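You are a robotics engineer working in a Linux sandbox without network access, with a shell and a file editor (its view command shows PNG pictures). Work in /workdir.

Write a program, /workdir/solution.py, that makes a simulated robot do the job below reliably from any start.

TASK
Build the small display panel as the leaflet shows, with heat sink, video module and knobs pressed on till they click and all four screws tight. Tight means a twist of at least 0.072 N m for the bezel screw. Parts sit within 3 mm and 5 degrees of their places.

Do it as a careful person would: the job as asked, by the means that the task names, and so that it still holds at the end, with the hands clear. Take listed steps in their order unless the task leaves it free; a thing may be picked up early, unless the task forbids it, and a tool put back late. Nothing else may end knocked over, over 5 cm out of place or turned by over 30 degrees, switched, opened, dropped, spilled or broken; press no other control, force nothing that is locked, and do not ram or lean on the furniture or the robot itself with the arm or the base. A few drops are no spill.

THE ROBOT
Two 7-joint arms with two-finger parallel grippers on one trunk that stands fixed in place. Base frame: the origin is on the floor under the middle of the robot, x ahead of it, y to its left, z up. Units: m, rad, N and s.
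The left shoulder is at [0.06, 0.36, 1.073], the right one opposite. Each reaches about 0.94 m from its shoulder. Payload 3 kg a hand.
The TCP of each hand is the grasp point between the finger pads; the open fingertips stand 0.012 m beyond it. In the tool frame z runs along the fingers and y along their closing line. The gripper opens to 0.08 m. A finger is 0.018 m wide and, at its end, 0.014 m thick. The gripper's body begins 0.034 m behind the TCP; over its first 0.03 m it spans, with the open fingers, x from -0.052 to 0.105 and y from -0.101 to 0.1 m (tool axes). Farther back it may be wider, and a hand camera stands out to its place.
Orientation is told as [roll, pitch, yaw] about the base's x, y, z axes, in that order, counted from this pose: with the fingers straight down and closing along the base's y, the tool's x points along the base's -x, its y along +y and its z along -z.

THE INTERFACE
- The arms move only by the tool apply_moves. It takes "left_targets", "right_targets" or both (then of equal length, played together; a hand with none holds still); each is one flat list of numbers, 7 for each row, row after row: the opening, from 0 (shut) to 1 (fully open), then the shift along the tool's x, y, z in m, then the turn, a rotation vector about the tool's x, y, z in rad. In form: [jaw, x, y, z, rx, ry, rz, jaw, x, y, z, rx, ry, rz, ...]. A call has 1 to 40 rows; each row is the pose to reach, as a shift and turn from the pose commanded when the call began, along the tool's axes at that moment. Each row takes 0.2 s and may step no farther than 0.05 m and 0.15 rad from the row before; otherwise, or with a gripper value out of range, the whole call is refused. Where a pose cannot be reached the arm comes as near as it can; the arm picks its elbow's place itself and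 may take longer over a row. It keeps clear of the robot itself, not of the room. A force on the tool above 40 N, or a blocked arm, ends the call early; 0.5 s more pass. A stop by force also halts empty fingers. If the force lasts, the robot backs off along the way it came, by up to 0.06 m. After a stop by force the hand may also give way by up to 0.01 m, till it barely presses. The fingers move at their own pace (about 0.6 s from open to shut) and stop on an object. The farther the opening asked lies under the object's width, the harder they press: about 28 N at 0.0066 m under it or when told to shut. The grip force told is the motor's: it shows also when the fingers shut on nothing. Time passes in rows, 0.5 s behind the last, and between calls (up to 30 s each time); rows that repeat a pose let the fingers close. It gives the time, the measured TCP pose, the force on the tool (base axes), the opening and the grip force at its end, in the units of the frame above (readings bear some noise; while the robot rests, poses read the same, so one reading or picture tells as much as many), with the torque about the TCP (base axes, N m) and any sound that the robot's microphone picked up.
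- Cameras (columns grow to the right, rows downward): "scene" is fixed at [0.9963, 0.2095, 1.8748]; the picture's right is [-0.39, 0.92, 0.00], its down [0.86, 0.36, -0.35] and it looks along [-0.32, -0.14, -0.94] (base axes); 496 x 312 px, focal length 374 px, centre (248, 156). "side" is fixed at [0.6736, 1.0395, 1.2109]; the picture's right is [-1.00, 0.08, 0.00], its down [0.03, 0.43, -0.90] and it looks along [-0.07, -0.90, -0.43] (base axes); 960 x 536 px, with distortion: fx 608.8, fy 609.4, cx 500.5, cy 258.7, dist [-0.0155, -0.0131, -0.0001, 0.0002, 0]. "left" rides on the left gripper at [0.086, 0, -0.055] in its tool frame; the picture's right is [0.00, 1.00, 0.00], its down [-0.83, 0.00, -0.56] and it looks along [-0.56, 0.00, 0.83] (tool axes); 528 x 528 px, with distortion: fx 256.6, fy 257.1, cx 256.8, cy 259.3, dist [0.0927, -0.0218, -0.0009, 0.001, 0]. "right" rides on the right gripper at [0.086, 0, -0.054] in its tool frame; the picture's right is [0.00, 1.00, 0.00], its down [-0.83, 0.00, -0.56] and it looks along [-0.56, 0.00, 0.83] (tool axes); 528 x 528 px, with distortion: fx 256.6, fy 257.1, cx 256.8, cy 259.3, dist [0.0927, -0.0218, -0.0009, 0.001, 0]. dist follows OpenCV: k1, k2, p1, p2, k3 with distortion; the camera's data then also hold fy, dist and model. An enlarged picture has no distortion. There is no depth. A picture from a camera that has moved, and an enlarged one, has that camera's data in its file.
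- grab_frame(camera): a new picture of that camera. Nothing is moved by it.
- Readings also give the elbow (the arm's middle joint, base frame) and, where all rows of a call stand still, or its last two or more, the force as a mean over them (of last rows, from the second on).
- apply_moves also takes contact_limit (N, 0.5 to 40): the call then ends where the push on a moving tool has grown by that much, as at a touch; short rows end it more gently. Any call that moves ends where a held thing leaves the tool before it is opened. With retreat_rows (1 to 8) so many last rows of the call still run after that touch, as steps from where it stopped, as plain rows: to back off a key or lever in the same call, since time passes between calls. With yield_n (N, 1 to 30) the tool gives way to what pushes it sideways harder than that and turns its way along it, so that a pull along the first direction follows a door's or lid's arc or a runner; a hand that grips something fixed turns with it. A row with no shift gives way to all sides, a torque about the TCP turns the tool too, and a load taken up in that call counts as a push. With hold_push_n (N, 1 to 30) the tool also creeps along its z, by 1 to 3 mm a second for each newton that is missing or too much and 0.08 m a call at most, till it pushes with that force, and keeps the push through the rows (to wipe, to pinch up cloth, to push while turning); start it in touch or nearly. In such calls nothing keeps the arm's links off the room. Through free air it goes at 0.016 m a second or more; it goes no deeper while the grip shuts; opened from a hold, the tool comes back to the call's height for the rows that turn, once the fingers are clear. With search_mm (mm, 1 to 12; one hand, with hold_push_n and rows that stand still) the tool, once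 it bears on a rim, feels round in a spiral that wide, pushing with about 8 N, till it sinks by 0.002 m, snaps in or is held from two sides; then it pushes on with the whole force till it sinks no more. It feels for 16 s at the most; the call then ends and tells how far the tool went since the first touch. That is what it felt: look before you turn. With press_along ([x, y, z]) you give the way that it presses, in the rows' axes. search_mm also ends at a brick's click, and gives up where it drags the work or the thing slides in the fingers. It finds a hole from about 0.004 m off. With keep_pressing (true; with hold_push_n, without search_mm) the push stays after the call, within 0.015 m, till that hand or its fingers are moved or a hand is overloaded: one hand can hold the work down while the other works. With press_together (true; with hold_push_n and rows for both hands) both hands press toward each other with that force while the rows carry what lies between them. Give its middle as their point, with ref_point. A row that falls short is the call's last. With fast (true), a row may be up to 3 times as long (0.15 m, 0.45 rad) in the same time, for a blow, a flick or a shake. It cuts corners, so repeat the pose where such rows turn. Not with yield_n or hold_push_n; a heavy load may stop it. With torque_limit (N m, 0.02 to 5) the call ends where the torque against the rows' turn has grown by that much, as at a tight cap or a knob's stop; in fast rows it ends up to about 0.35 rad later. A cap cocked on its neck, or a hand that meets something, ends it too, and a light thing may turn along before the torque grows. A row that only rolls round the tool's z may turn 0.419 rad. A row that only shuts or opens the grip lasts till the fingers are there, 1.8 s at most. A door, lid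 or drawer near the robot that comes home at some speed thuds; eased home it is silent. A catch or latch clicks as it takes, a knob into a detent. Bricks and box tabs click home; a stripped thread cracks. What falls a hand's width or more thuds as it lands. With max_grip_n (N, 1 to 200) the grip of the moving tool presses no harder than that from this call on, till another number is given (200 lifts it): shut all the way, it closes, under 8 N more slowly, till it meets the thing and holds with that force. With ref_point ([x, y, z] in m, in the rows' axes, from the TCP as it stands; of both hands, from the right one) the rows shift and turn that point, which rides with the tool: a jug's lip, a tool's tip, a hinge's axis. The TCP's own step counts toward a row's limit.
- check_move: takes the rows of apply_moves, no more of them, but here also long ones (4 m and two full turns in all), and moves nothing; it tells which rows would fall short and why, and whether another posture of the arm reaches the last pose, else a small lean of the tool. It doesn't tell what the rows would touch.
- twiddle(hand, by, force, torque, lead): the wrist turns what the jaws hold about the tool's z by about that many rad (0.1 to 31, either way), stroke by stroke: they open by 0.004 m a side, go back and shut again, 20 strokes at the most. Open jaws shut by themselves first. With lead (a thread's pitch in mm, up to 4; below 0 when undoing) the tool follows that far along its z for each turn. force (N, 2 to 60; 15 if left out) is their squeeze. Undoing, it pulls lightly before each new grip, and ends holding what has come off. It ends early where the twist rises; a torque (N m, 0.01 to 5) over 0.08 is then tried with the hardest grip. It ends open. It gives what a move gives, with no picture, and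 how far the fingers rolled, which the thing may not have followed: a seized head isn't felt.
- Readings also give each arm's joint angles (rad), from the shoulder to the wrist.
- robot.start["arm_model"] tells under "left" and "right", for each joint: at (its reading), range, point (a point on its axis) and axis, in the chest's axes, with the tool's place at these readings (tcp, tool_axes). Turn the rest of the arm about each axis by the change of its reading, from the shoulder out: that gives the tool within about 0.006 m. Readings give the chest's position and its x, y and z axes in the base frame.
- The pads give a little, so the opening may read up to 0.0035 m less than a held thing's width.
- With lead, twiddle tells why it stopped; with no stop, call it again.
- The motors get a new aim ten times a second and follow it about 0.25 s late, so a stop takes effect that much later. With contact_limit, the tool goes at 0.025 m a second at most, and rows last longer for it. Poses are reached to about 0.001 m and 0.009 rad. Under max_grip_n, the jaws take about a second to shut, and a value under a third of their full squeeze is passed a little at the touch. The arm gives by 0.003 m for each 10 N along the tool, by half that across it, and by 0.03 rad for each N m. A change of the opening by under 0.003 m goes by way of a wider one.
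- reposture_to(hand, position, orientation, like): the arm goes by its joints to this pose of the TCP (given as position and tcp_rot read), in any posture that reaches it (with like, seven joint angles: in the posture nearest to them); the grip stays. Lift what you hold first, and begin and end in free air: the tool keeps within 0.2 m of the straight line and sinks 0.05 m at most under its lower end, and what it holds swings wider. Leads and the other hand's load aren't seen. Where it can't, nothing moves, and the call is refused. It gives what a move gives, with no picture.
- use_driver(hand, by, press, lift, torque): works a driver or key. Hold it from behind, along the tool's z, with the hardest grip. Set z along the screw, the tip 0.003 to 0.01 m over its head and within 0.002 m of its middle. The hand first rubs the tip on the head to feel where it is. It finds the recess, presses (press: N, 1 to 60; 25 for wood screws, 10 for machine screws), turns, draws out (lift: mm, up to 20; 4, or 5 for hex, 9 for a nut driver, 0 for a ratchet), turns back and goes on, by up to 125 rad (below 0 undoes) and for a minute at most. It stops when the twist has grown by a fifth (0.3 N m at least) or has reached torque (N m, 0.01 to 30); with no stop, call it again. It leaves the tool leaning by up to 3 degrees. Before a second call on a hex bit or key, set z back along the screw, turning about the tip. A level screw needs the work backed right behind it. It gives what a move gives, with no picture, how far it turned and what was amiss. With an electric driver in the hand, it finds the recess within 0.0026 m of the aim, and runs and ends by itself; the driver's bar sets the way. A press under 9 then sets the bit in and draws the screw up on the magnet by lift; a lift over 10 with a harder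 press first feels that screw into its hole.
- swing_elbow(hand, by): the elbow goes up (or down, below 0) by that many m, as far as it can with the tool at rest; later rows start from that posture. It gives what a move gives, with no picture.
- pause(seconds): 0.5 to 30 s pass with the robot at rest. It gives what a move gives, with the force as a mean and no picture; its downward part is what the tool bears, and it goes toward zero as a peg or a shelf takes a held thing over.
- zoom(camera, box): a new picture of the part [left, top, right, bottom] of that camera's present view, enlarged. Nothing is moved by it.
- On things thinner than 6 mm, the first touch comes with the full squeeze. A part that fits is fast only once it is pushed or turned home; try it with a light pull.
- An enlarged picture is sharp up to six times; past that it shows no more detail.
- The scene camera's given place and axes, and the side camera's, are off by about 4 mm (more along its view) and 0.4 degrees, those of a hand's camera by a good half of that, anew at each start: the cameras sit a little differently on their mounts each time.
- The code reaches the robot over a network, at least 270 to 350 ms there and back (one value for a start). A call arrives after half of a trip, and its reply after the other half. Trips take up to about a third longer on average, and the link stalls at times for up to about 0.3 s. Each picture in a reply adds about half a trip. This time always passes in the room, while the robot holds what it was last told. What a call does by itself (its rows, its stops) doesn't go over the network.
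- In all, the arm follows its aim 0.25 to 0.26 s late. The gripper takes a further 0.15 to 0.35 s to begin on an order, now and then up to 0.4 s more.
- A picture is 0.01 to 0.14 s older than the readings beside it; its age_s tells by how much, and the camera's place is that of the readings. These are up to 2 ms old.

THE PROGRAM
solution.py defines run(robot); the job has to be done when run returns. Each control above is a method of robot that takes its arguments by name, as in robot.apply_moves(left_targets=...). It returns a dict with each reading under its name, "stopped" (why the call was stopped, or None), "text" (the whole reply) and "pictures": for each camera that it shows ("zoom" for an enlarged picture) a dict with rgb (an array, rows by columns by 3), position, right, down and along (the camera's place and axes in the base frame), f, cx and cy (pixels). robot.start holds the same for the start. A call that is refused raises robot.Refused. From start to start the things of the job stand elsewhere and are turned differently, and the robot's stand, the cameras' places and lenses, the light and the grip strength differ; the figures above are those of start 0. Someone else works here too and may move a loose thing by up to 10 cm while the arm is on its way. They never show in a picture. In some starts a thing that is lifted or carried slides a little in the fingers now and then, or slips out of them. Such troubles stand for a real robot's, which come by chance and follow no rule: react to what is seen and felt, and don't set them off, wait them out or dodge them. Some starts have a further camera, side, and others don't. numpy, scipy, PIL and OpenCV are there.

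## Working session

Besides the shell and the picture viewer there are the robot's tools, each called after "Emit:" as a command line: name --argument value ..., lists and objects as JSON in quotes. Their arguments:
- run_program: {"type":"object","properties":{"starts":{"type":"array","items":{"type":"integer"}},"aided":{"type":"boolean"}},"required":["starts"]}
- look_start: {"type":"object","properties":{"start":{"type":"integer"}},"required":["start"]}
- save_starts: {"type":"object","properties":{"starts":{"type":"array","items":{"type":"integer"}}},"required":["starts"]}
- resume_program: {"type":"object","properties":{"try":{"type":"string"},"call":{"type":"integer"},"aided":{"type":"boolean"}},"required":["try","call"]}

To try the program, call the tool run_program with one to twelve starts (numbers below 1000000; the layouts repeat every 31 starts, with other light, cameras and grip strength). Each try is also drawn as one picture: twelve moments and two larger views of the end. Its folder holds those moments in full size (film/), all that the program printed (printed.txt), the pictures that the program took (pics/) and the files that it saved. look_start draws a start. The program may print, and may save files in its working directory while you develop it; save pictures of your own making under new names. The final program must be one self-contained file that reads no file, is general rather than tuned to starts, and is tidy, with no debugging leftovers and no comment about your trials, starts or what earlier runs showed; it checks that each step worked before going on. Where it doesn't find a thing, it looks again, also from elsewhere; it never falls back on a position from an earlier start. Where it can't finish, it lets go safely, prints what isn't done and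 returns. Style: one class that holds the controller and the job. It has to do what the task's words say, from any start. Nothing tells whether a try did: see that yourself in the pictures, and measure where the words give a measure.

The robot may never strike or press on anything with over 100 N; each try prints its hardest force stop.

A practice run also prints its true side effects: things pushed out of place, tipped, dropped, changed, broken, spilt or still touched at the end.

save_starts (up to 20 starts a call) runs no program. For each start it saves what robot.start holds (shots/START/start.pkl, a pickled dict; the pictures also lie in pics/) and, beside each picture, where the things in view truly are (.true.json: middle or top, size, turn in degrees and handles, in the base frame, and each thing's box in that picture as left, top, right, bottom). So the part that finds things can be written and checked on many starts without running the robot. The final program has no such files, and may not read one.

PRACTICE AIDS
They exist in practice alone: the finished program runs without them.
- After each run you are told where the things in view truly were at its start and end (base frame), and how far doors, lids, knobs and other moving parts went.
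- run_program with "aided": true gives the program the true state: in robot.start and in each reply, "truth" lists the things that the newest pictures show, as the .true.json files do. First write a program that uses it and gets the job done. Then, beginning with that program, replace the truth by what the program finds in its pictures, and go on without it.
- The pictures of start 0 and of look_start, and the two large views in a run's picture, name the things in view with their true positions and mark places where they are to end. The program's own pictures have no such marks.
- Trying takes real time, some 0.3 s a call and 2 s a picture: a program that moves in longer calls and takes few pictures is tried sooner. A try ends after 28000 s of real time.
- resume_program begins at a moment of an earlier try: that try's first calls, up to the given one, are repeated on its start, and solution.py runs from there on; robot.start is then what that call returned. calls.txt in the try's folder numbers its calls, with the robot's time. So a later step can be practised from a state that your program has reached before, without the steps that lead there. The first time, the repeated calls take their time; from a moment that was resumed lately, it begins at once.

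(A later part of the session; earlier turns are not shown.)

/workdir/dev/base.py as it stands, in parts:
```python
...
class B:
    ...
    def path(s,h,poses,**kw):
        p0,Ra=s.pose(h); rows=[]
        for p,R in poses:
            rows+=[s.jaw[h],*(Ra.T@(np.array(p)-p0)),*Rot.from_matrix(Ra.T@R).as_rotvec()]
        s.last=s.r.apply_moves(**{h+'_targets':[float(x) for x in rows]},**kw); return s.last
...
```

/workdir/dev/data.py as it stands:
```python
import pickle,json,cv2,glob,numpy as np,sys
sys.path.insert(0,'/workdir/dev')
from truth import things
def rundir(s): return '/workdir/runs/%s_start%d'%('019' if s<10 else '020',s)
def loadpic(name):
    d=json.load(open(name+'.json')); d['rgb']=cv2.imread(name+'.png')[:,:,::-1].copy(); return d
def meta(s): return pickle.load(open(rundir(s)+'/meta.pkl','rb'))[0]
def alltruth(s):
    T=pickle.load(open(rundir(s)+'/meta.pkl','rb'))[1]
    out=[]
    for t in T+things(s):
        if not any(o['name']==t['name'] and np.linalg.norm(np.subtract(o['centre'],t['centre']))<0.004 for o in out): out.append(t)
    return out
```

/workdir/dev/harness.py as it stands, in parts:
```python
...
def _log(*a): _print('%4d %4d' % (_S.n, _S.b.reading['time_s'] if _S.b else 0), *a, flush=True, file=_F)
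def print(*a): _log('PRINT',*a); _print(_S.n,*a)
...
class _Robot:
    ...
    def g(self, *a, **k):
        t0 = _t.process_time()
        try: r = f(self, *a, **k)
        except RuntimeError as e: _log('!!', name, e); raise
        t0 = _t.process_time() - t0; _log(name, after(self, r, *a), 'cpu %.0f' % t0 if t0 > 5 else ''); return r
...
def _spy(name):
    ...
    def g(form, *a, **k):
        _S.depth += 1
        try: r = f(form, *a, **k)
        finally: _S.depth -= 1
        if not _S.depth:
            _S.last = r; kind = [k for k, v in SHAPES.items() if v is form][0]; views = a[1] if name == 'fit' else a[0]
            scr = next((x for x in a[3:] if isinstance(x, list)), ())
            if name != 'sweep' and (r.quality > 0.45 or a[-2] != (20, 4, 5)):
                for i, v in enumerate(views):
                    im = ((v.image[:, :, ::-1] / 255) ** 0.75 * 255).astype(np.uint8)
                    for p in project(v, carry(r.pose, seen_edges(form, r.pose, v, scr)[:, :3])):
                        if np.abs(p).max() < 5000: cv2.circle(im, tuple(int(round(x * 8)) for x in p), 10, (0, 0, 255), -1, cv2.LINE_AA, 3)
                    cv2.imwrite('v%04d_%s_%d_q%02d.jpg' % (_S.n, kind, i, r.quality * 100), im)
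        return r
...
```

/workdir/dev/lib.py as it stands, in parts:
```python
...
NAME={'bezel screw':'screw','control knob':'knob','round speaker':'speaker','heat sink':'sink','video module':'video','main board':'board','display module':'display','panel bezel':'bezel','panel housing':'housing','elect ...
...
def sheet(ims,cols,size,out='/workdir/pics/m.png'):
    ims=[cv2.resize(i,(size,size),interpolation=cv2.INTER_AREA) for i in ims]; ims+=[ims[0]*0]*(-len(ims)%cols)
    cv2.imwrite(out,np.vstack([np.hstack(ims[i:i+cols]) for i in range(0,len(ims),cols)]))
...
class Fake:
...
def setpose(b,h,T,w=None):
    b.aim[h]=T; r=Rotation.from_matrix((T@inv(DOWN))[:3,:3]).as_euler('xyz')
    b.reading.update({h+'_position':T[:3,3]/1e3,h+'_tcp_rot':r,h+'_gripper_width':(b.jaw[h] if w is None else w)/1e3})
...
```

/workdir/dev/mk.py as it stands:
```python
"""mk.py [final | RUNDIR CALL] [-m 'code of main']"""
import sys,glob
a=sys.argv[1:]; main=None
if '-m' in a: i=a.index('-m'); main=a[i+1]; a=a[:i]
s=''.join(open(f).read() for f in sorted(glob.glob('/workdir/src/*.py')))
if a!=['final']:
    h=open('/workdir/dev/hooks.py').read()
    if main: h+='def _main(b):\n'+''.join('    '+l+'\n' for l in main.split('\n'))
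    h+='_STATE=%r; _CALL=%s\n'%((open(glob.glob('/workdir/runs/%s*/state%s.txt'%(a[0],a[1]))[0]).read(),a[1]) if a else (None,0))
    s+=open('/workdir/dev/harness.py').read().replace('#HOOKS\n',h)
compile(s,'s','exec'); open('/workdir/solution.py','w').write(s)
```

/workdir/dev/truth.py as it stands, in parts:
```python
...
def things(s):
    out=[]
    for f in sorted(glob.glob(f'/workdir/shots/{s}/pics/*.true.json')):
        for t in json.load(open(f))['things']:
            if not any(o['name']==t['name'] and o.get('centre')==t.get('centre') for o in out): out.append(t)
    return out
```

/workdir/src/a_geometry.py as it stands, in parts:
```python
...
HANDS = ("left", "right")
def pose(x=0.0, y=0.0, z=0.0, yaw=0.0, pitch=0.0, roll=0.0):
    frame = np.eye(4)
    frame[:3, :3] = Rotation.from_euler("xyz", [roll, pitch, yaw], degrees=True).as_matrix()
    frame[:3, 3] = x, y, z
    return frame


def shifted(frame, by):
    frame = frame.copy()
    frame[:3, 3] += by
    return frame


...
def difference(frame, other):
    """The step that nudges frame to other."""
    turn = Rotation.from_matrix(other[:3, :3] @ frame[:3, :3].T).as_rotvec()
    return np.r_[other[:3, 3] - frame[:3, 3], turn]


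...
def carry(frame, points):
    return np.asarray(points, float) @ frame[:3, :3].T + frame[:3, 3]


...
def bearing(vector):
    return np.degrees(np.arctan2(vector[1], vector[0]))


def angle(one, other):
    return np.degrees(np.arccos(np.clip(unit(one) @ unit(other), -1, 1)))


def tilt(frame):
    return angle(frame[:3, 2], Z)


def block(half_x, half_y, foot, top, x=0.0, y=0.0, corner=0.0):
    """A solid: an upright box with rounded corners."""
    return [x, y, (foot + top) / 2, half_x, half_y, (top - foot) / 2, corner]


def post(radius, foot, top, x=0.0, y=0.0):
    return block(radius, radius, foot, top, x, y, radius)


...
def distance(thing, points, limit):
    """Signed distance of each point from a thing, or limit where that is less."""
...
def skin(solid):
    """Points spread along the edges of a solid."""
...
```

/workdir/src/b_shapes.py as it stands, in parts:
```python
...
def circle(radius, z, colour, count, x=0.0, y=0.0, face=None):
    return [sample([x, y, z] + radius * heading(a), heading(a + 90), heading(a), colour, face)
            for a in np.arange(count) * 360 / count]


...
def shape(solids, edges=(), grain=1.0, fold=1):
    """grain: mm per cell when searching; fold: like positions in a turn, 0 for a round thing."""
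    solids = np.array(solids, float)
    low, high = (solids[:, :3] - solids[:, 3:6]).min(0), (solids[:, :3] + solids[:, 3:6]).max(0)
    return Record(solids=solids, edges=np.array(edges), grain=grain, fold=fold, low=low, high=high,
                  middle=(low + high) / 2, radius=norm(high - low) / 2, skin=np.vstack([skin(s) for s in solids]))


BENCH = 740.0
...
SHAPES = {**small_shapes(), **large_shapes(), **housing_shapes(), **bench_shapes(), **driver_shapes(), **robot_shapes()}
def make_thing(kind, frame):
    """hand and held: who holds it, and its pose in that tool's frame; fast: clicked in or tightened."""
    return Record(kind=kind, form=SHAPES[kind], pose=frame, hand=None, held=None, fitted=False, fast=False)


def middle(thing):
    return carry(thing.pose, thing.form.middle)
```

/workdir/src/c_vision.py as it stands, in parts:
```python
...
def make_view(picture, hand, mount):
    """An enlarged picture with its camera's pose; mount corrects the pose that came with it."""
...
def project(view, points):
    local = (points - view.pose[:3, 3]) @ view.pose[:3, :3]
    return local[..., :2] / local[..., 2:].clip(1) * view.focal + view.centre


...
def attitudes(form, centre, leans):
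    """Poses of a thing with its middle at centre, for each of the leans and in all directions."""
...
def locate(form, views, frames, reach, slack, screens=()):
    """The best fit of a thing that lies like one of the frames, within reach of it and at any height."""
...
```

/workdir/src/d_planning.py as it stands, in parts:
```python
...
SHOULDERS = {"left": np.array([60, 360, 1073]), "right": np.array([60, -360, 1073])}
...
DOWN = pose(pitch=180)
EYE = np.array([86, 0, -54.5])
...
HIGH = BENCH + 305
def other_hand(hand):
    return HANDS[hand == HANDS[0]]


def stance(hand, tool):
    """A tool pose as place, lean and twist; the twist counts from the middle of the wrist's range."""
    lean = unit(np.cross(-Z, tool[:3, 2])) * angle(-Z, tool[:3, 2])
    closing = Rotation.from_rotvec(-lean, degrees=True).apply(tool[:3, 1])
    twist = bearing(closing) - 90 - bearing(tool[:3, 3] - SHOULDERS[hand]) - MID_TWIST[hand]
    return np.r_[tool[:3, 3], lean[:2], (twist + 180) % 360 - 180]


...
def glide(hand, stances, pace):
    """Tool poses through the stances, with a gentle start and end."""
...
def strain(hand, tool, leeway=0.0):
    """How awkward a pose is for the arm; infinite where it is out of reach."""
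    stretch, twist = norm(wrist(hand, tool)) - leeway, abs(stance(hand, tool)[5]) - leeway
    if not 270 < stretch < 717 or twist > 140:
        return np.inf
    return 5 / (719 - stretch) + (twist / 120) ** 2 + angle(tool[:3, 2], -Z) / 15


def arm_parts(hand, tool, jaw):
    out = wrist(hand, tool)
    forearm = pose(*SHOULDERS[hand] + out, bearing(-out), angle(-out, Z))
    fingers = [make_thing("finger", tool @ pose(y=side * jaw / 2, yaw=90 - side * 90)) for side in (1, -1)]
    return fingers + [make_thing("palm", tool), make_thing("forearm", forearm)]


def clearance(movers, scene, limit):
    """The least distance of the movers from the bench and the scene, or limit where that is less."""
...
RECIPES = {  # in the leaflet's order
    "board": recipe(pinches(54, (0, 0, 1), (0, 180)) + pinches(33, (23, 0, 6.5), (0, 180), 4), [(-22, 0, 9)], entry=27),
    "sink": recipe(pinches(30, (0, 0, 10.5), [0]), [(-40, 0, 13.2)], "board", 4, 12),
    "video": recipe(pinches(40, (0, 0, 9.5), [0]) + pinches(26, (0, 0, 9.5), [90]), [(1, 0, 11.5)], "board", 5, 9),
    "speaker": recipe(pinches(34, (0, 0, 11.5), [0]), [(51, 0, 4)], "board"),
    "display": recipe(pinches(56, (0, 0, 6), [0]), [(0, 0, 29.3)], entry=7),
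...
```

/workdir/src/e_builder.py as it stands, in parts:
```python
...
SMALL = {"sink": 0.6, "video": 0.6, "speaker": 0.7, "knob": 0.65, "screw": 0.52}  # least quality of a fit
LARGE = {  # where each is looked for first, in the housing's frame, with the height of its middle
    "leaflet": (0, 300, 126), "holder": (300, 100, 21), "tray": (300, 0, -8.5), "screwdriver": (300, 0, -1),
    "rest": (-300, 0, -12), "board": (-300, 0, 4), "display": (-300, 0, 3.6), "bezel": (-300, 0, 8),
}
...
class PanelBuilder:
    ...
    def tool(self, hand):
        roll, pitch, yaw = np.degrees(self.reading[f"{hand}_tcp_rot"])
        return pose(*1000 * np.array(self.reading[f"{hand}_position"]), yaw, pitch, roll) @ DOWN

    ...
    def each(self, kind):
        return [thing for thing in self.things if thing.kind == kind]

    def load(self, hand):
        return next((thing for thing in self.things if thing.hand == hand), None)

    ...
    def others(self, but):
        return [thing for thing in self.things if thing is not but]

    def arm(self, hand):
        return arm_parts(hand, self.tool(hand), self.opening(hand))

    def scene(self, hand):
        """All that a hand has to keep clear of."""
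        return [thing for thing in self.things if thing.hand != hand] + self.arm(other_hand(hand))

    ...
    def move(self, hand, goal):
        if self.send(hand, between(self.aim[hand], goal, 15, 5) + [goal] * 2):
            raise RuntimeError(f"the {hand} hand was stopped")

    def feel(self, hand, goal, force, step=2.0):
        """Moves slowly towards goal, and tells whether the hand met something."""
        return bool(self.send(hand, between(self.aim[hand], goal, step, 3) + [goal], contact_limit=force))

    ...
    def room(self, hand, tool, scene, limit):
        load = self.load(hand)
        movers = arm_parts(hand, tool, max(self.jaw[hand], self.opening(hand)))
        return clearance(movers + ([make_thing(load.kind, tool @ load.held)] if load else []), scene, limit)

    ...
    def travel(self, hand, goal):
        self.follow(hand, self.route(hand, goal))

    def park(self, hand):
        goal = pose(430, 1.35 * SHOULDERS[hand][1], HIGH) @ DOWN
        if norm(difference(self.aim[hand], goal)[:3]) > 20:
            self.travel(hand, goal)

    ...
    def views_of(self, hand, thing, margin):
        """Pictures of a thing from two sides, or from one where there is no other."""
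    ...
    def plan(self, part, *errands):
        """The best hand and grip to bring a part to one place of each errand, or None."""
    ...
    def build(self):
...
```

```bash
cd /workdir; sed -i "s/views = a\[1\] if name == 'fit' else a\[0\]/views = a[1] if 'fit' in name else a[0]/" dev/harness.py; cat dev/t7.py | head -40; python3 -c "
import pickle,sys
sys.path.insert(0,'dev')
d=pickle.load(open('dev/big_holder.pkl','rb')); print(type(d), d[0])"
```

```text
from lib import *
S0=SHAPES['housing'].solids
def build(x):
    e=[q for at in HOLES for q in circle(x[0],39,WARM,24,*at,face=Z)+circle(x[0],x[1],WARM,24,*at,face=-Z)]
    return shape(S0*[1,1,0.96,1,1,0.96,1],e+rectangle(x[2],x[3],x[4],DARK,10.1,corner=12,face=Z))
x=np.array([5.5,38.1,125,58,39]); F=build(x); P=pose(744.66,90.06,754,-89.85)
V=[]
fs=sorted(f[:-4] for f in glob.glob('../runs/022_start0/pics/*zoom.png'))
for i,f in enumerate(fs[1:17]): V.append(make_view(loadpic(f),HANDS[i//4%2],pose()))
for f in sorted(glob.glob('../runs/004_start0/cz_*.png')+glob.glob('../runs/005_start0/h[ab]?.png')): V.append(make_view(loadpic(f[:-4]),'right' if 'right' in f else 'left',pose()))
ms=[]
for v in V:
    if in_picture(v,project(v,carry(P,[[*a,39] for a in HOLES]))).sum()<1: continue
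    r=locate(F,[v],[P],12,(20,3,0.5))
    if r.quality>0.7: ms.append(match_edges(F,r.pose,v,0.8))
k=[1,1,1,1e3,1e3,1e3]
for h in HANDS:
    mh=[m for m in ms if m.view.hand==h]
    for sub in (mh[:4],mh[:6],mh[6:],mh):
        Q,M=calibrate(P,sub); print(h,len(sub),difference(P,Q)*k,difference(pose(),M[h])*k)
    for m in mh:
        r=fit(F,Q,[m.view],(20,0.01,0.001))
        print('    ',(m.view.pose[:3,3]-Q[:3,3]).round(0),int(bearing(m.view.pose[:3,0])-90),'%.2f'%(np.median(abs(misses(m,Q)))),(difference(Q,r.pose)*k)[[0,1,5]])
<class 'dict'> [[-3.26804839e-01 -9.45091846e-01  1.05899548e-06  8.64331167e+02]
 [ 9.45091846e-01 -3.26804839e-01  1.77339804e-07 -2.50962544e+02]
 [ 1.78482446e-07  1.05880350e-06  1.00000000e+00  7.40886424e+02]
 [ 0.00000000e+00  0.00000000e+00  0.00000000e+00  1.00000000e+00]]
```

```bash
cd /workdir/dev; cat > dry.py <<'E'
from lib import *
import time,os,lib
G=lib.__dict__
def layout(s):
    f='/workdir/dev/layout%d.pkl'%s
    if not os.path.exists(f):
        Q,M=pickle.load(open('cal.pkl','rb'))[s]; L=[('housing',Q),('nest',Q)]
        for k in LARGE:
            P=pickle.load(open('big_%s.pkl'%k,'rb'))[s]; L.append((k,P))
            if k=='holder': L.append(('driver',shifted(P,5*Z)))
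            if k=='bezel': L.append(('stand',P))
        for t in alltruth(s):
            k=NAME.get(t['name'])
            if k in SMALL:
                c=np.array(t['centre'])*1e3; F=SHAPES[k]; P=pose(*c[:2],t['foot_top_z'][0]*1e3,t['yaw'] or 0)
                vs=[make_view(loadpic(rundir(s)+'/'+f),h,M[h]) for n,i,h,f,_,tt in meta(s) if NAME.get(n,n)==k and tt and norm(np.array(tt['centre'])*1e3-c)<4]
                if vs and (t['tilt']>3 or k=='video'):
                    r=locate(F,vs[:1],attitudes(F,c,[0,80] if k=='screw' else [0,15,30,90]),5,(20,0.5,10)); P=r.pose
                    if t['tilt']>3: print(s,k,t['tilt'],round(tilt(P)),r.quality.round(2),t['centre'],t['foot_top_z'])
                L.append((k,P))
        pickle.dump(L,open(f,'wb'))
    return pickle.load(open(f,'rb'))
class Dry(PanelBuilder):
    def __init__(b,s):
        b.robot=Fake(); b.robot.Refused=ValueError; b.reading={}; b.aim={}; b.jaw={h:80 for h in HANDS}; b.lost={}; b.surveys=1; b.driver_home=None
        for h in HANDS: setpose(b,h,pose(430,1.35*SHOULDERS[h][1],HIGH)@DOWN)
        b.things=[make_thing(*x) for x in layout(s)]; b.panel=b.things[0].pose; b.out=[]; b.n=0
    def find_housing(b): return True
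    def survey(b): return True
    def send(b,h,poses,**o):
        prev=b.aim[h]
        for p in poses:
            d=difference(prev,p); prev=p; assert norm(d[:3])<50 and norm(d[3:])<0.15,d
        b.n+=len(poses); l=b.load(h); setpose(b,h,shifted(poses[-1],2*Z*('contact_limit' in o and l is not None)),b.w if l else None)
        if l: l.pose=b.aim[h]@l.held; l.fast=bool(RECIPES[l.kind].push)
        return 'torque grew' if 'torque_limit' in o else 'x' if o.get('contact_limit')==2.5 else ''
    def close_on(b,p,h,g,st): b.jaw[h]=0; b.w=g.width-1; p.held=inv(g.frame); p.hand=h; b.out.append('%s:%s%d/%d'%(p.kind[:3],h[0],round(180-tilt(g.frame)),round(180-tilt(b.aim[h]))))
    def zoom(b,h,*a): return Record(pose=b.aim[h]@pose(*EYE))
    close_up=zoom
    def look(b,h,p):
        if len(b.views_of(h,p,0))<2: b.out.append('ONEVIEW '+p.kind)
    def gauge(b,*a): pass
    def has_slid(b,p): return False
    def sight(b,d,s):
        v=b.views_of(other_hand(d.hand),s,0); c=middle(s); b.out.append('[l%d %s]'%(round(tilt(d.pose)),' '.join('%d,%d,%d'%(bearing(x.pose[:3,3]-c),angle(x.pose[:3,3]-c,Z),norm(x.pose[:3,3]-c)) for x in v))); return carry(s.pose,[0,0,15.7])
if __name__=='__main__':
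    S=[int(a) for a in sys.argv[1:]]
    for s in S: layout(s)
    G['fit']=lambda form,frame,*a: Record(pose=frame,quality=1,evidence=-frame[2,3])
    for s in S:
        t=time.time(); b=Dry(s); G['print']=lambda x: x[:60] in b.out or b.out.append(x[:60]); b.build(); sys.stdout.write('%d rows %d cpu %d %s\n'%(s,b.n,time.time()-t,' '.join(b.out))); sys.stdout.flush()
E
(python3 dry.py 0 1 2 3 4 5 6 7 8 9 > /tmp/a.txt 2>&1 & python3 dry.py 10 11 12 13 14 15 16 17 18 19 > /tmp/b.txt 2>&1; wait); cat /tmp/a.txt /tmp/b.txt
```

```text
0 sink 24 23 0.98 [0.561, -0.269, 0.752] [0.74, 0.764]
5 speaker 33 34 0.87 [0.607, -0.407, 0.755] [0.736, 0.774]
5 video 32 32 0.99 [0.631, -0.172, 0.748] [0.736, 0.761]
5 screw 78 83 0.57 [0.736, -0.149, 0.743] [0.736, 0.751]
0 rows 2653 cpu 10 boa:l0/0 sin:r0/23 sin:l0/0 vid:l0/0 spe:l0/0 dis:l0/0 bez:l0/0 scr:l0/0 scr:r0/0 scr:r20/20 scr:r0/0 scr:l0/0 dri:r40/40 [l0 99,48,275 59,48,275] [l0 99,48,275 140,62,273] [l0 99,48,275 59,48,275] [l0 80,48,275 120,62,206] kno:r30/30 kno:r0/0 The panel is built.
1 rows 2684 cpu 11 boa:l0/0 sin:l0/0 vid:r0/3 vid:l0/0 spe:r0/0 dis:l0/0 bez:l0/0 scr:l10/10 scr:r10/10 scr:l0/0 scr:r0/0 scr:l0/0 dri:r40/40 [l0 99,48,275 59,48,275] [l0 99,48,275 140,62,273] [l0 99,48,275 59,48,275] [l0 80,48,275 120,62,206] kno:l0/0 kno:r0/0 The panel is built.
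2 rows 2320 cpu 10 boa:l0/0 sin:r0/0 vid:r0/0 spe:r0/0 dis:l0/0 bez:l0/0 scr:r0/0 scr:r0/0 scr:r0/0 scr:r0/0 dri:r20/20 [l0 80,48,275 120,62,206] [l0 80,48,275] [l0 99,48,275 59,48,275] [l0 80,48,275 120,62,206] kno:r0/0 kno:r0/0 The panel is built.
3 rows 2522 cpu 10 boa:l0/0 sin:l0/0 vid:r0/0 spe:r0/0 dis:l0/0 bez:l0/0 scr:l0/0 scr:r0/0 scr:r10/10 scr:r40/40 dri:r30/30 [l0 80,48,275 120,62,206] [l0 120,62,206 80,62,206] [l0 99,48,275 59,48,275] [l0 80,48,275 120,62,273] kno:l0/0 kno:r0/0 The panel is built.
4 rows 234 cpu 1 boa:l0/0 Setback: no hand can grip the sink Not done: fit sink 1, fit video 1, fit speaker 1, fit displa
5 rows 1103 cpu 9 boa:l0/0 sin:l0/0 vid:l20/12 spe:r0/34 dis:l0/0 bez:l0/0 scr:r20/20 Setback: no hand can grip the screw Not done: fit screw 2, fit screw 3, fit screw 4, tighten scr
6 rows 247 cpu 1 boa:l0/0 Setback: no hand can grip the sink Not done: fit sink 1, fit video 1, fit speaker 1, fit displa
7 rows 2606 cpu 12 boa:l0/0 sin:l0/0 vid:r0/1 vid:l0/0 spe:l10/10 dis:l0/0 bez:l0/0 scr:l0/0 scr:r20/20 scr:l30/30 scr:r0/0 scr:l0/0 dri:r50/50 [l0 99,48,275 140,62,273] [l0 99,48,275 140,62,273] [l0 120,48,275 60,35,276] [l5 99,48,275 140,62,273] kno:l0/0 Setback: no hand can grip the knob Not done: fit knob 2
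8 rows 2516 cpu 9 boa:l0/0 sin:r0/0 vid:r0/0 spe:r0/0 dis:l0/0 bez:l0/0 scr:l0/0 scr:r0/0 scr:r0/0 scr:r20/20 dri:r20/20 [l0 80,48,275 120,62,206] [l0 80,48,275 120,62,206] [l0 99,48,275 59,48,275] [l0 99,48,275 59,48,275] kno:l0/0 kno:r0/0 The panel is built.
9 rows 1149 cpu 14 boa:l0/0 sin:r0/0 vid:r0/0 spe:r0/0 dis:l0/0 bez:l0/0 Setback: no hand can grip the screw Not done: fit screw 1, fit screw 2, fit screw 3, fit screw 4
10 video 34 36 0.96 [0.716, -0.073, 0.749] [0.736, 0.762]
11 sink 32 32 0.93 [0.567, -0.237, 0.754] [0.739, 0.768]
11 screw 78 80 0.72 [0.648, 0.148, 0.743] [0.736, 0.751]
12 video 28 28 0.97 [0.616, -0.24, 0.748] [0.735, 0.761]
19 knob 33 33 0.92 [0.516, -0.114, 0.756] [0.74, 0.772]
10 rows 2686 cpu 10 boa:l0/0 sin:l0/0 vid:r30/7 vid:l0/0 spe:l20/20 dis:l0/0 bez:l0/0 scr:l0/0 scr:l20/20 scr:l0/0 scr:r0/0 scr:l0/0 dri:r50/50 [l0 99,48,275 140,62,273] [l0 99,48,275 140,62,273] [l0 99,48,275 59,48,275] [l12 99,48,275 140,62,273] kno:l0/0 kno:r20/20 The panel is built.
11 rows 1077 cpu 8 boa:l0/0 sin:l0/32 vid:l0/3 spe:r0/0 dis:l0/0 bez:l0/0 Setback: no hand can grip the screw Not done: fit screw 1, fit screw 2, fit screw 3, fit screw 4
12 rows 850 cpu 3 boa:l0/0 sin:l0/0 vid:r20/8 vid:r0/0 vid:r0/0 vid:r0/0 vid:r0/0 vid:r0/0 vid:r0/0 vid:r0/0 Not done: fit video 1, fit speaker 1, fit display 1, fit bez
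13 rows 2399 cpu 10 boa:l0/0 sin:l0/0 vid:r0/1 spe:r0/0 dis:l0/0 bez:l0/0 scr:r0/0 scr:r0/0 scr:r0/0 scr:r10/10 dri:r20/20 [l0 80,48,275 120,62,206] [l0 80,48,275 120,62,273] [l0 99,48,275 59,48,275] [l0 99,48,275 59,48,275] kno:l30/30 kno:r0/0 The panel is built.
14 rows 2398 cpu 9 boa:l0/0 sin:r0/0 vid:r0/1 spe:r0/0 dis:l0/0 bez:l0/0 scr:r0/0 scr:r0/0 scr:r0/0 scr:r20/20 dri:r20/20 [l0 80,48,275 120,62,206] [l0 120,62,206 160,62,273] [l0 99,48,275 59,48,275] [l0 99,62,206 140,62,273] kno:l0/0 kno:r0/0 The panel is built.
15 rows 1103 cpu 10 boa:l0/0 sin:r10/10 vid:r0/0 spe:r0/0 dis:l0/0 bez:l0/0 scr:r0/0 Setback: no hand can grip the screw Not done: fit screw 2, fit screw 3, fit screw 4, tighten scr
16 rows 1370 cpu 6 boa:l0/0 sin:r0/0 vid:r0/0 spe:r0/0 dis:l0/0 bez:l0/0 scr:r0/0 scr:r0/0 scr:r0/0 scr:r20/20 dri:r20/20 Setback: the right hand has no clear way Not done: tighten screw 1, tighten screw 2, tighten screw 3,
17 rows 2176 cpu 10 boa:l0/0 sin:l0/0 vid:r0/1 vid:l0/0 vid:l20/20 spe:r0/0 dis:l0/0 bez:l0/0 scr:r10/10 scr:r0/0 scr:r10/10 scr:r30/30 dri:r25/25 [l0 80,48,275 40,48,275] [l0 80,48,275 120,62,206] [l0 99,48,275 59,48,275] Setback: the right hand has no clear way Not done: tighten screw 4, put the driver back, fit knob 1, 
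18 rows 2529 cpu 11 boa:l0/0 sin:r20/20 sin:r0/0 vid:r0/0 vid:r20/20 spe:r0/0 dis:l0/0 bez:l0/0 scr:r0/0 scr:r0/0 scr:r0/0 scr:r0/0 dri:r20/20 [l0 80,48,275 120,62,206] [l0 80,48,275] [l0 99,48,275 59,48,275] [l0 80,48,275 120,62,206] kno:r0/0 kno:r0/0 The panel is built.
19 rows 893 cpu 9 boa:l0/0 sin:l0/0 vid:l0/1 spe:r0/0 dis:l0/0 bez:l0/0 Setback: no hand can grip the screw Not done: fit screw 1, fit screw 2, fit screw 3, fit screw 4
```

```bash
cd /workdir/dev; cat > dry2.py <<'E'
from dry import *
G['fit']=lambda form,frame,*a: Record(pose=frame,quality=1,evidence=-frame[2,3]); G['print']=lambda x:0
def top(b,c,R=160,txt='',extra=()):
    k=400/(2*R); im=np.full((400,400,3),255,np.uint8)
    for t in sorted(b.things+list(extra),key=lambda t:middle(t)[2]):
        for so in t.form.solids:
            P=carry(t.pose,skin(so)); p=np.c_[200-(P[:,1]-c[1])*k,200-(P[:,0]-c[0])*k]
            cv2.polylines(im,[cv2.convexHull(p.astype(np.int32))],1,(0,0,255) if t.kind in SMALL else (200,100,0) if t.kind in('palm','finger') else (0,0,0),1)
    cv2.putText(im,txt,(3,14),0,0.5,(0,130,0),2); return im
class Stop(Exception): pass
if __name__=='__main__':
  ims=[]
  for s in map(int,sys.argv[1:]):
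    b=Dry(s); pk=b.pick; fl=b.follow; cnt=[]
    def pick(p,plan):
        cnt.append(id(p))
        if plan is None or cnt.count(id(p))>2:
            c=middle(p); print(s,p.kind,c.round(),'tilt',round(tilt(p.pose)),[round(norm((c-SHOULDERS[h])[:2])) for h in HANDS],[(t.kind,round(distance(t,carry(p.pose,p.form.skin),70).min(),1)) for t in b.others(p) if distance(t,carry(p.pose,p.form.skin),70).min()<70], 'pickable',bool(b.plan(p)))
            ims.append(top(b,c,txt='%d %s'%(s,p.kind))); raise Stop
        pk(p,plan)
    def follow(h,w):
        if w is None: print(s,'noway',stance(h,b.aim[h]),b.room(h,b.aim[h],b.scene(h),30)); ims.append(top(b,b.aim[h][:3,3],300,'%d way'%s,b.arm(h))); raise Stop
        fl(h,w)
    b.pick=pick; b.follow=follow
    try: b.build()
    except Stop: pass
  sheet(ims,4,400)
E
python3 dry2.py 4 5 6 7 9 11 12 15 16 17 19
```

```text
4 sink [865. -38. 746.] tilt 0 [898, 867] [('housing', np.float64(44.4)), ('nest', np.float64(14.9)), ('leaflet', np.float64(69.6))] pickable False
5 screw [ 735. -148.  743.] tilt 83 [845, 707] [('housing', np.float64(57.6)), ('nest', np.float64(2.8)), ('tray', np.float64(23.4)), ('screwdriver', np.float64(64.9))] pickable False
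6 sink [856. -91. 746.] tilt 0 [915, 840] [('housing', np.float64(65.3)), ('nest', np.float64(39.3)), ('screwdriver', np.float64(36.4))] pickable False
7 knob [850. -99. 749.] tilt 0 [914, 832] [('housing', np.float64(49.9)), ('nest', np.float64(9.8)), ('holder', np.float64(38.6)), ('tray', np.float64(59.5)), ('screwdriver', np.float64(25.7)), ('bezel', np.float64(61.5))] pickable False
9 screw [ 755. -106.  748.] tilt 0 [837, 740] [('housing', np.float64(47.7)), ('nest', np.float64(18.3)), ('holder', np.float64(24.9)), ('bezel', np.float64(61.5))] pickable False
11 screw [852. -86. 748.] tilt 0 [909, 838] [('nest', np.float64(44.7)), ('holder', np.float64(47.3))] pickable False
12 video [645. -50. 747.] tilt 0 [714, 662] [('housing', np.float64(69.2)), ('nest', np.float64(39.8)), ('speaker', np.float64(55.3))] pickable True
15 screw [819.   6. 748.] tilt 0 [837, 843] [('housing', np.float64(61.4)), ('nest', np.float64(31.9))] pickable False
16 noway [ 913.49 -327.29 1031.34   -6.67  -18.85  -66.69] 18.99999999511806
17 video [545.  60. 747.] tilt 0 [570, 642] [('housing', np.float64(68.7)), ('nest', np.float64(39.2)), ('screw', np.float64(57.1))] pickable True
19 screw [789.  63. 748.] tilt 0 [787, 843] [('housing', np.float64(31.0)), ('nest', np.float64(1.5)), ('display', np.float64(67.3)), ('bezel', np.float64(49.2))] pickable False
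```

View /workdir/pics/m.png

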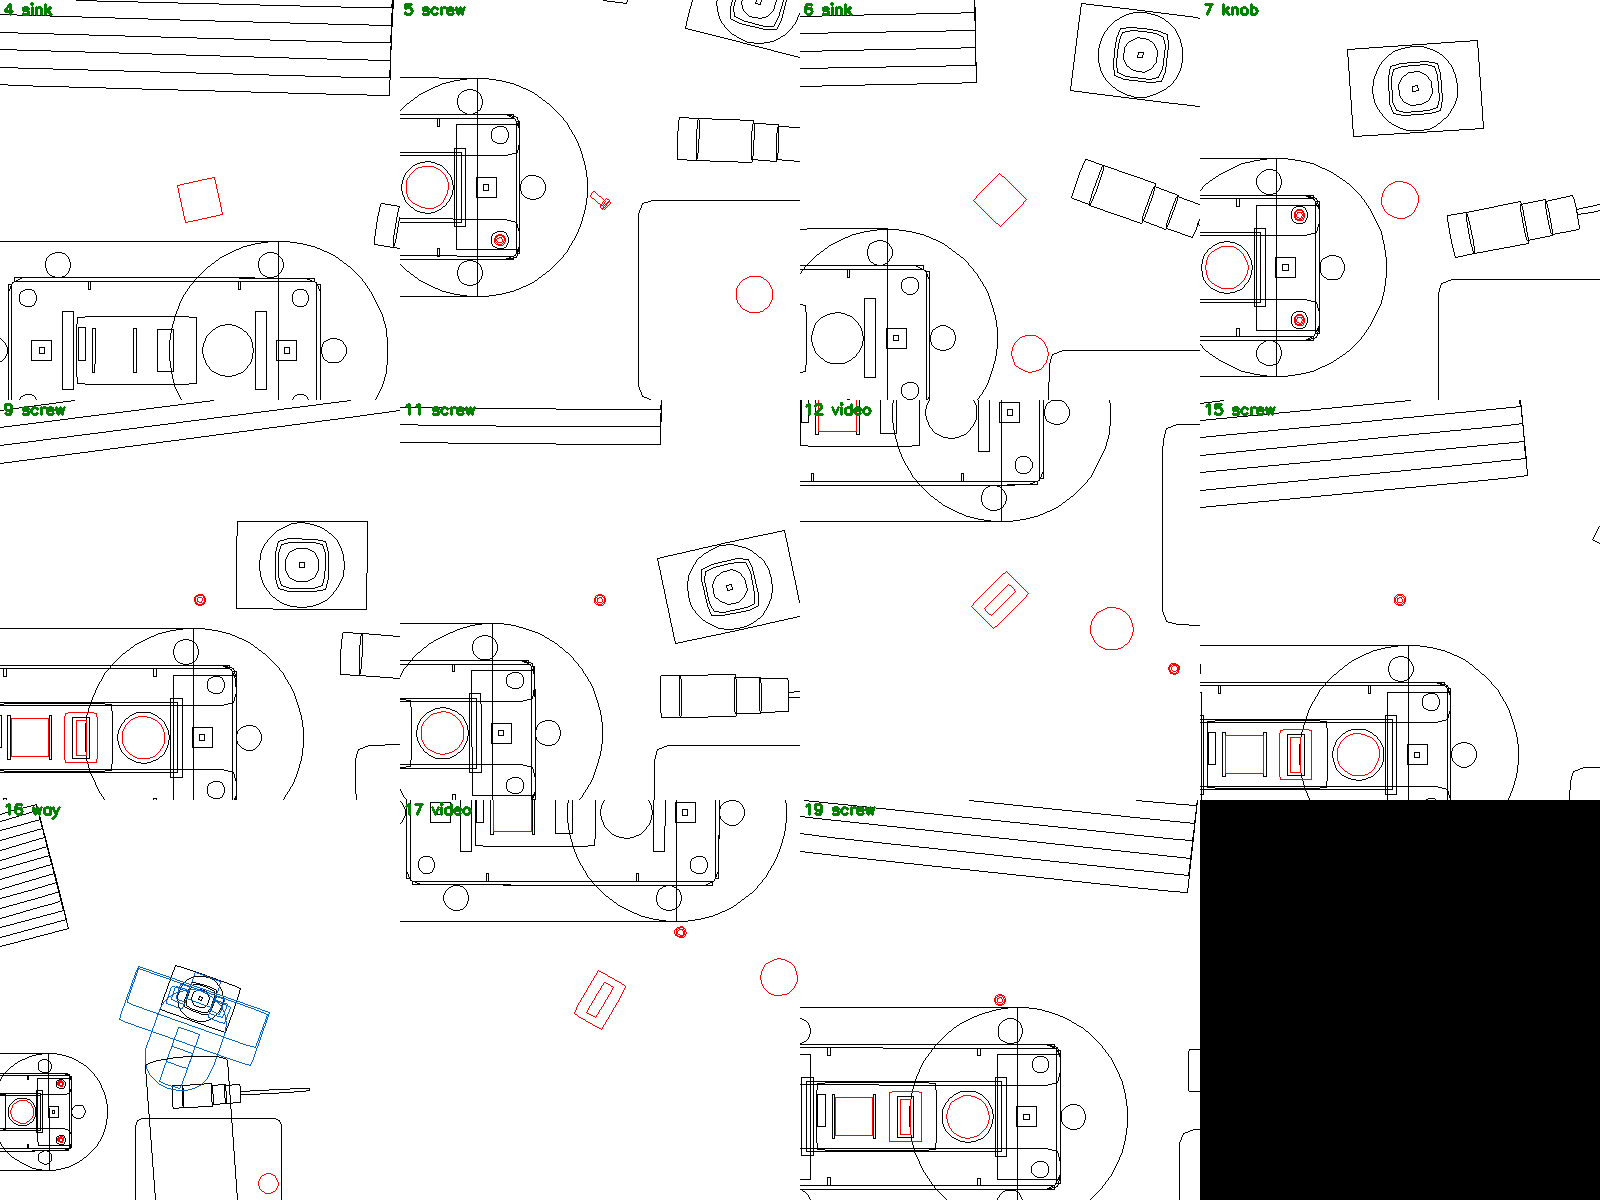

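```bash
cd /workdir/dev; cat > bf.py <<'E'
from dry import *
SHAPES['palm']=shape([block(25,101,-45,-33.5),block(32,102,-105,-45),block(12,18,-85,-44,-40),block(19,14,-95,-49,89),block(20,14,-110,-62,50),post(50,-270,-105)])
def grips(kind):
    out=[]; F=SHAPES[kind]; top=F.high[2]-(1 if kind in('screw','video') else 0)
    for pitch in range(-45,46,5):
        for bite in (2.5,4.5):
            for off in ((-12,-8,-4,0,4,8,12) if kind!='sink' else (-18,-12,-6,0,6,12,18)):
                R=pose(pitch=pitch)@DOWN; half=15 if kind=='sink' else 0
                # lowest pad point over the contact interval
                P=carry(R,[[x,0,z] for x in np.linspace(-9,9,37) for z in np.linspace(-5,12.3,36)]); P[:,0]-=P[np.abs(P[:,2]-P[:,2].min())<3,0].mean()*0; cx=carry(R,[0,0,12.3])[0]
                m=np.abs(P[:,0]-cx+off)<=max(half-2,0.3)
                if m.sum()<3 or np.ptp(P[m,2])<4: continue
                out.append((pitch,bite,off,shifted(R,[off-cx,0,top-bite-P[m,2].min()])))
    return out
for s,kind,c in [(4,'sink',(865,-38)),(6,'sink',(856,-91)),(7,'knob',(850,-99)),(9,'screw',(755,-106)),(11,'screw',(852,-86)),(15,'screw',(819,6)),(19,'screw',(789,63))]:
    b=Dry(s); p=min(b.each(kind),key=lambda t:norm(middle(t)[:2]-c)); w=RECIPES[kind].grips[0].width; sc=[t for t in b.others(p) if distance(t,middle(p)[None],300)[0]<300]; res=[]
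    turns=np.arange(0,360,7.5) if kind!='sink' else [a+d for a in range(0,360,90) for d in (0,-8,8,-16,16)]
    for pitch,bite,off,g in grips(kind):
        for h in HANDS:
            for t in turns:
                T=p.pose@pose(yaw=t)@g
                if strain(h,T)<99: res.append((round(clearance(arm_parts(h,T,w+7),sc,6),1),bite,-abs(pitch),pitch,off,h,t%90,stance(h,T)[3:].round()))
    print(s,kind,len(res))
    for bite in (2.5,4.5):
        for r in sorted([r for r in res if r[1]==bite],key=lambda r:r[:3],reverse=True)[:2]: print('   ',*r)
E
time python3 bf.py; ls ../runs/00[2-9]_start0/*.png | head -50 | xargs -n1 basename | tr '\n' ' '; ls ../pics
```

```text
4 sink 552
    0.5 2.5 -25 -25 0 right 82 [  2. -25. -62.]
    0.4 2.5 -20 -20 -12 right 82 [  2. -20. -62.]
    -1.3 4.5 -20 -20 -12 right 82 [  2. -20. -62.]
    -1.3 4.5 -25 -25 0 right 82 [  2. -25. -62.]
6 sink 712
    6.0 2.5 -15 -15 -18 right 8 [12. -9. -9.]
    6.0 2.5 -20 -20 -12 right 8 [ 16. -12.  -9.]
    6.0 4.5 -25 -25 -6 right 8 [ 20. -15.  -9.]
    6.0 4.5 -25 25 -12 right 16 [-12. -22.  89.]
7 knob 1737
    3.3 2.5 -25 25 -8 right 52.5 [-16. -19.  76.]
    1.9 2.5 -15 -15 8 right 82.5 [ -3. -15. -74.]
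    1.2 4.5 -15 -15 8 right 82.5 [ -3. -15. -74.]
    1.0 4.5 -25 25 -4 right 52.5 [-16. -19.  76.]
9 screw 7051
    1.6 2.5 -10 -10 4 right 0.0 [  -9.   -5. -126.]
    0.6 2.5 -10 -10 0 right 15.0 [  -7.   -7. -111.]
    0.5 4.5 -10 -10 8 right 82.5 [  -9.   -4. -133.]
    -0.3 4.5 -5 -5 0 right 7.5 [  -4.   -3. -119.]
11 screw 1520
    -0.6 2.5 -30 30 4 right 7.5 [-12. -27.  91.]
    -1.5 2.5 -35 35 0 right 7.5 [-15. -32.  91.]
    -0.6 4.5 -30 30 4 right 7.5 [-12. -27.  91.]
    -0.7 4.5 -25 25 4 right 7.5 [-10. -23.  91.]
15 screw 2899
    6.0 2.5 -10 -10 -8 left 67.5 [-3. -9. 52.]
    6.0 2.5 -15 15 -8 left 60.0 [  -7.  -13. -136.]
    6.0 4.5 -10 -10 -8 left 67.5 [-3. -9. 52.]
    6.0 4.5 -15 15 -8 left 60.0 [  -7.  -13. -136.]
19 screw 5322
    4.7 2.5 0 0 -8 left 37.5 [  -0.    0. -113.]
    4.6 2.5 -5 5 -8 left 37.5 [   0.   -5. -113.]
    4.7 4.5 0 0 -8 left 37.5 [  -0.    0. -113.]
    4.5 4.5 -5 5 -8 left 37.5 [   0.   -5. -113.]
film.png bezel.png bezel_s.png board.png board_s.png disp.png drv_s.png film.png hous.png hous_s.png hous_z.png hous_z1.png hous_z2.png knob.png leaf.png rest.png screw.png sink.png small.png small2.png spb.png speaker.png step0.png step1.png step2.png step3.png step4.png step5.png step6.png step7.png step8.png step9.png video.png c_left0.png c_left1.png c_left2.png c_left3.png c_left4.png c_left5.png c_right0.png c_right1.png c_right2.png c_right3.png cz_left0.png cz_left1.png cz_left2.png cz_left3.png cz_left4.png cz_left5.png cz_right0.png m.png
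t_bezel.png
t_board.png
t_display.png
t_housing.png
t_knob.png
t_screw.png
t_sink.png
t_speaker.png
t_video.png
real	0m37.377s
user	0m36.376s
sys	0m0.173s
```

```bash
cd /workdir; cat > /tmp/m.py <<'E'
V=[]
b.things=[t for t in b.things]
b.jaw['right']=0
b.park('left')
T=pose(500,-120,980)@DOWN
b.travel('right',T)
for yaw,eye in ((0,(500,200,1030)),(90,(500,200,1030)),(45,(500,180,900))):
    b.travel('right',pose(500,-120,980,yaw)@DOWN)
    lean=60 if eye[2]>1000 else 80
    b.travel('left',pose(*eye,-90,-lean)@DOWN@pose(*-EYE))
    v=b.zoom('left',carry(b.tool('right'),[0,0,-50]),125); V.append((dict(vars(v),image=v.image.astype(np.uint8)),b.tool('right'))); _pk.dump(V,open('views.pkl','wb'))
b.park('left')
b.travel('right',pose(430,-200,850)@DOWN)
b.move('right',pose(450,-200,744)@DOWN); b.feel('right',pose(490,-200,744)@DOWN,2,1); edge=b.tool('right')[0,3]+9; _log('edge',edge)
b.move('right',pose(440,-200,744)@DOWN); b.move('right',pose(440,-200,830)@DOWN)
def probe(yaw,pitch,roll,ds):
    R=pose(yaw=yaw)@pose(pitch=pitch)@pose(roll=roll)@DOWN
    b.follow('right',glide('right',[stance('right',b.aim['right']),stance('right',shifted(R,[edge-ds[0],-200,830]))],1))
    for d in ds:
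        T=shifted(R,[edge-d,-200,0]); P=carry(T,np.vstack([np.random.uniform(-1,1,(20000,3)).round(1)*so[3:6]+so[:3] for so in SHAPES['palm'].solids])); z=BENCH-P[P[:,0]>edge-3,2].min()
        b.move('right',shifted(T,(z+25)*Z)); b.move('right',shifted(T,(z+4)*Z)); hit=b.feel('right',shifted(T,(z-25)*Z),2,1.5); M=b.tool('right')
        _log('PROBE',yaw,pitch,roll,d,hit,'deeper than model %.1f'%(z-M[2,3]),'edge in tool',carry(inv(M),[edge,-200,BENCH]))
        b.move('right',shifted(T,(z+25)*Z))
    b.move('right',shifted(T,830*Z))
probe(0,0,0,[17,24,40,50,56])
probe(0,-30,0,[5,20])
probe(0,22,0,[40,62,70])
probe(90,0,0,[35,90,98,104])
probe(90,22,0,[35,70,92])
probe(90,45,0,[35,92])
probe(90,-22,0,[35,92])
probe(180,0,0,[35,80,102,110])
probe(180,-22,0,[50])
E
python3 dev/mk.py 023_start2 366 -m "$(cat /tmp/m.py)"
```

```text
(no output)
```

Emit:
resume_program --try "023_start2" --call 366 --aided true

```text
start 2: the program ran to its end; ended at 743 s after 56 calls; force stops 1, the hardest at 40 N; side effects: none; picture: runs/029_start2/film.png
truly, at the start (base frame, m): main board middle [0.56, 0.25, 0.758], turned -96.0 degrees; round speaker middle [0.511, -0.254, 0.747], turned 87.0 degrees; display module middle [0.639, 0.242, 0.758], turned -96.0 degrees; panel bezel middle [0.803, 0.295, 0.762], turned -100.0 degrees; heat sink middle [0.577, -0.22, 0.746], turned -115.0 degrees; video module middle [0.512, -0.546, 0.747], turned -161.0 degrees; bezel screw middle [0.52, -0.069, 0.748], turned 70.0 degrees; bezel screw middle [0.536, -0.148, 0.748], turned 48.0 degrees; bezel screw middle [0.592, -0.093, 0.748], turned 96.0 degrees; bezel screw middle [0.481, -0.385, 0.748], turned 177.0 degrees; control knob middle [0.666, -0.299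, 0.76], turned -18.0 degrees; control knob middle [0.716, -0.531, 0.749], turned -173.0 degrees; display rest middle [0.599, 0.246, 0.746], turned -96.0 degrees; bezel rest middle [0.803, 0.295, 0.749], turned -100.0 degrees; small parts board middle [0.605, -0.39, 0.745], turned -90.0 degrees; electric cross screwdriver middle [0.831, -0.341, 0.899], turned -75.0 degrees
truly, at the end (base frame, m): display module middle [0.695, -0.061, 0.789], turned -90.0 degrees; panel bezel middle [0.695, -0.061, 0.797], turned -90.0 degrees; bezel screw middle [0.654, 0.049, 0.801], turned 64.0 degrees; bezel screw middle [0.652, -0.169, 0.801], turned 146.0 degrees; bezel screw middle [0.738, 0.048, 0.801], turned -148.0 degrees; control knob middle [0.666, -0.299, 0.76], turned -18.0 degrees; control knob middle [0.716, -0.531, 0.749], turned -173.0 degrees; small parts board middle [0.605, -0.39, 0.745], turned -90.0 degrees; panel housing middle [0.695, -0.06, 0.784], turned -90.0 degrees; cross screwdriver middle [0.736, -0.338, 0.755], turned -89.0 degrees; tool block middle [0.832, -0.34, 0.775], turned -75.0 degrees; way bar (green end pushed in: it drives in; red: o middle [0.826, -0.342, 0.848], slid to 0.005 (shut -0.005, open 0.005); electric cross screwdriver middle [0.831, -0.341, 0.899], turned -75.0 degrees; display rest middle [0.599, 0.246, 0.746], turned -96.0 degrees
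truly, parts that move: way bar (green end pushed in: it drives in; red: o slides from -5 (shut) to 5 (open) mm: 5 at the start, 5 to 5 on the way, 5 at the end
421                                                                                 ~~~~~~^^^^^^^^^^^^^^^^^^^^^^^^^^^^^^^^^^^
  File "solution.py", line 816, in feel
    return bool(self.send(hand, between(self.aim[hand], goal, step, 3) + [goal], contact_limit=force))
                ~~~~~~~~~^^^^^^^^^^^^^^^^^^^^^^^^^^^^^^^^^^^^^^^^^^^^^^^^^^^^^^^^^^^^^^^^^^^^^^^^^^^^
  File "solution.py", line 792, in send
    self.reading = self.robot.apply_moves(**self.rows(hand, part), **options)
                   ~~~~~~~~~~~~~~~~~~~~~~^^^^^^^^^^^^^^^^^^^^^^^^^^^^^^^^^^^^
  File "solution.py", line 1367, in call
    r = getattr(s.r, name)(**kw); _S.n += 1
           ~~~~~~~~~~~~^^
Refused: row 1 steps farther than a row can; nothing moved

421 END pictures 3 real 65 cpu 1
```

```bash
cd /workdir; grep -v '\.mv' runs/029_start2/log.txt | cut -c1-190; cd dev; cat > t9.py <<'E'
from lib import *
ims=[]
for v,T in pickle.load(open('../runs/029_start2/views.pkl','rb')):
    v=Record(**v); v.image=v.image.astype(np.float32); im=cv2.resize(v.image[:,:,::-1].astype(np.uint8),None,fx=1,fy=1)
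    for p in project(v,carry(T,SHAPES['palm'].skin)): cv2.circle(im,tuple(int(a) for a in p),1,(0,0,255),-1)
    ims.append(im[::-1,::-1])
sheet(ims,3,528)
E
python3 t9.py
```

```text
 393  685 edge 474.9
 399  698 PROBE 0 0 0 17 True deeper than model 7.2 edge in tool [-17.6   0.4 -38.7]
 403  706 PROBE 0 0 0 24 True deeper than model 13.3 edge in tool [-23.8   0.3 -44.8]
 407  714 PROBE 0 0 0 40 True deeper than model 3.3 edge in tool [-39.8   0.4 -45.2]
 411  720 PROBE 0 0 0 50 True deeper than model 3.1 edge in tool [-51.2  -0.7 -45. ]
 415  730 PROBE 0 0 0 56 False deeper than model 25.0 edge in tool [-55.8  -0.  -67. ]
 421  742 PRINT                                                                                 ~~~~~~^^^^^^^^^^^^^^^^^^^^^^^^^^^^^^^^^^^
  File "solution.py", line 816, in feel
    return bool(self.send(hand, between(self.aim[hand], goal, step, 3) + [goal], contact_limit=force))
                ~~~~~~~~~^^^^^^^^^^^^^^^^^^^^^^^^^^^^^^^^^^^^^^^^^^^^^^^^^^^^^^^^^^^^^^^^^^^^^^^^^^^^
  File "solution.py", line 792, in send
    self.reading = self.robot.apply_moves(**self.rows(hand, part), **options)
                   ~~~~~~~~~~~~~~~~~~~~~~^^^^^^^^^^^^^^^^^^^^^^^^^^^^^^^^^^^^
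  File "solution.py", line 1367, in call
    r = getattr(s.r, name)(**kw); _S.n += 1
           ~~~~~~~~~~~~^^
Refused: row 1 steps farther than a row can; nothing moved

 421  742 PRINT END pictures 3 real 65 cpu 1
```

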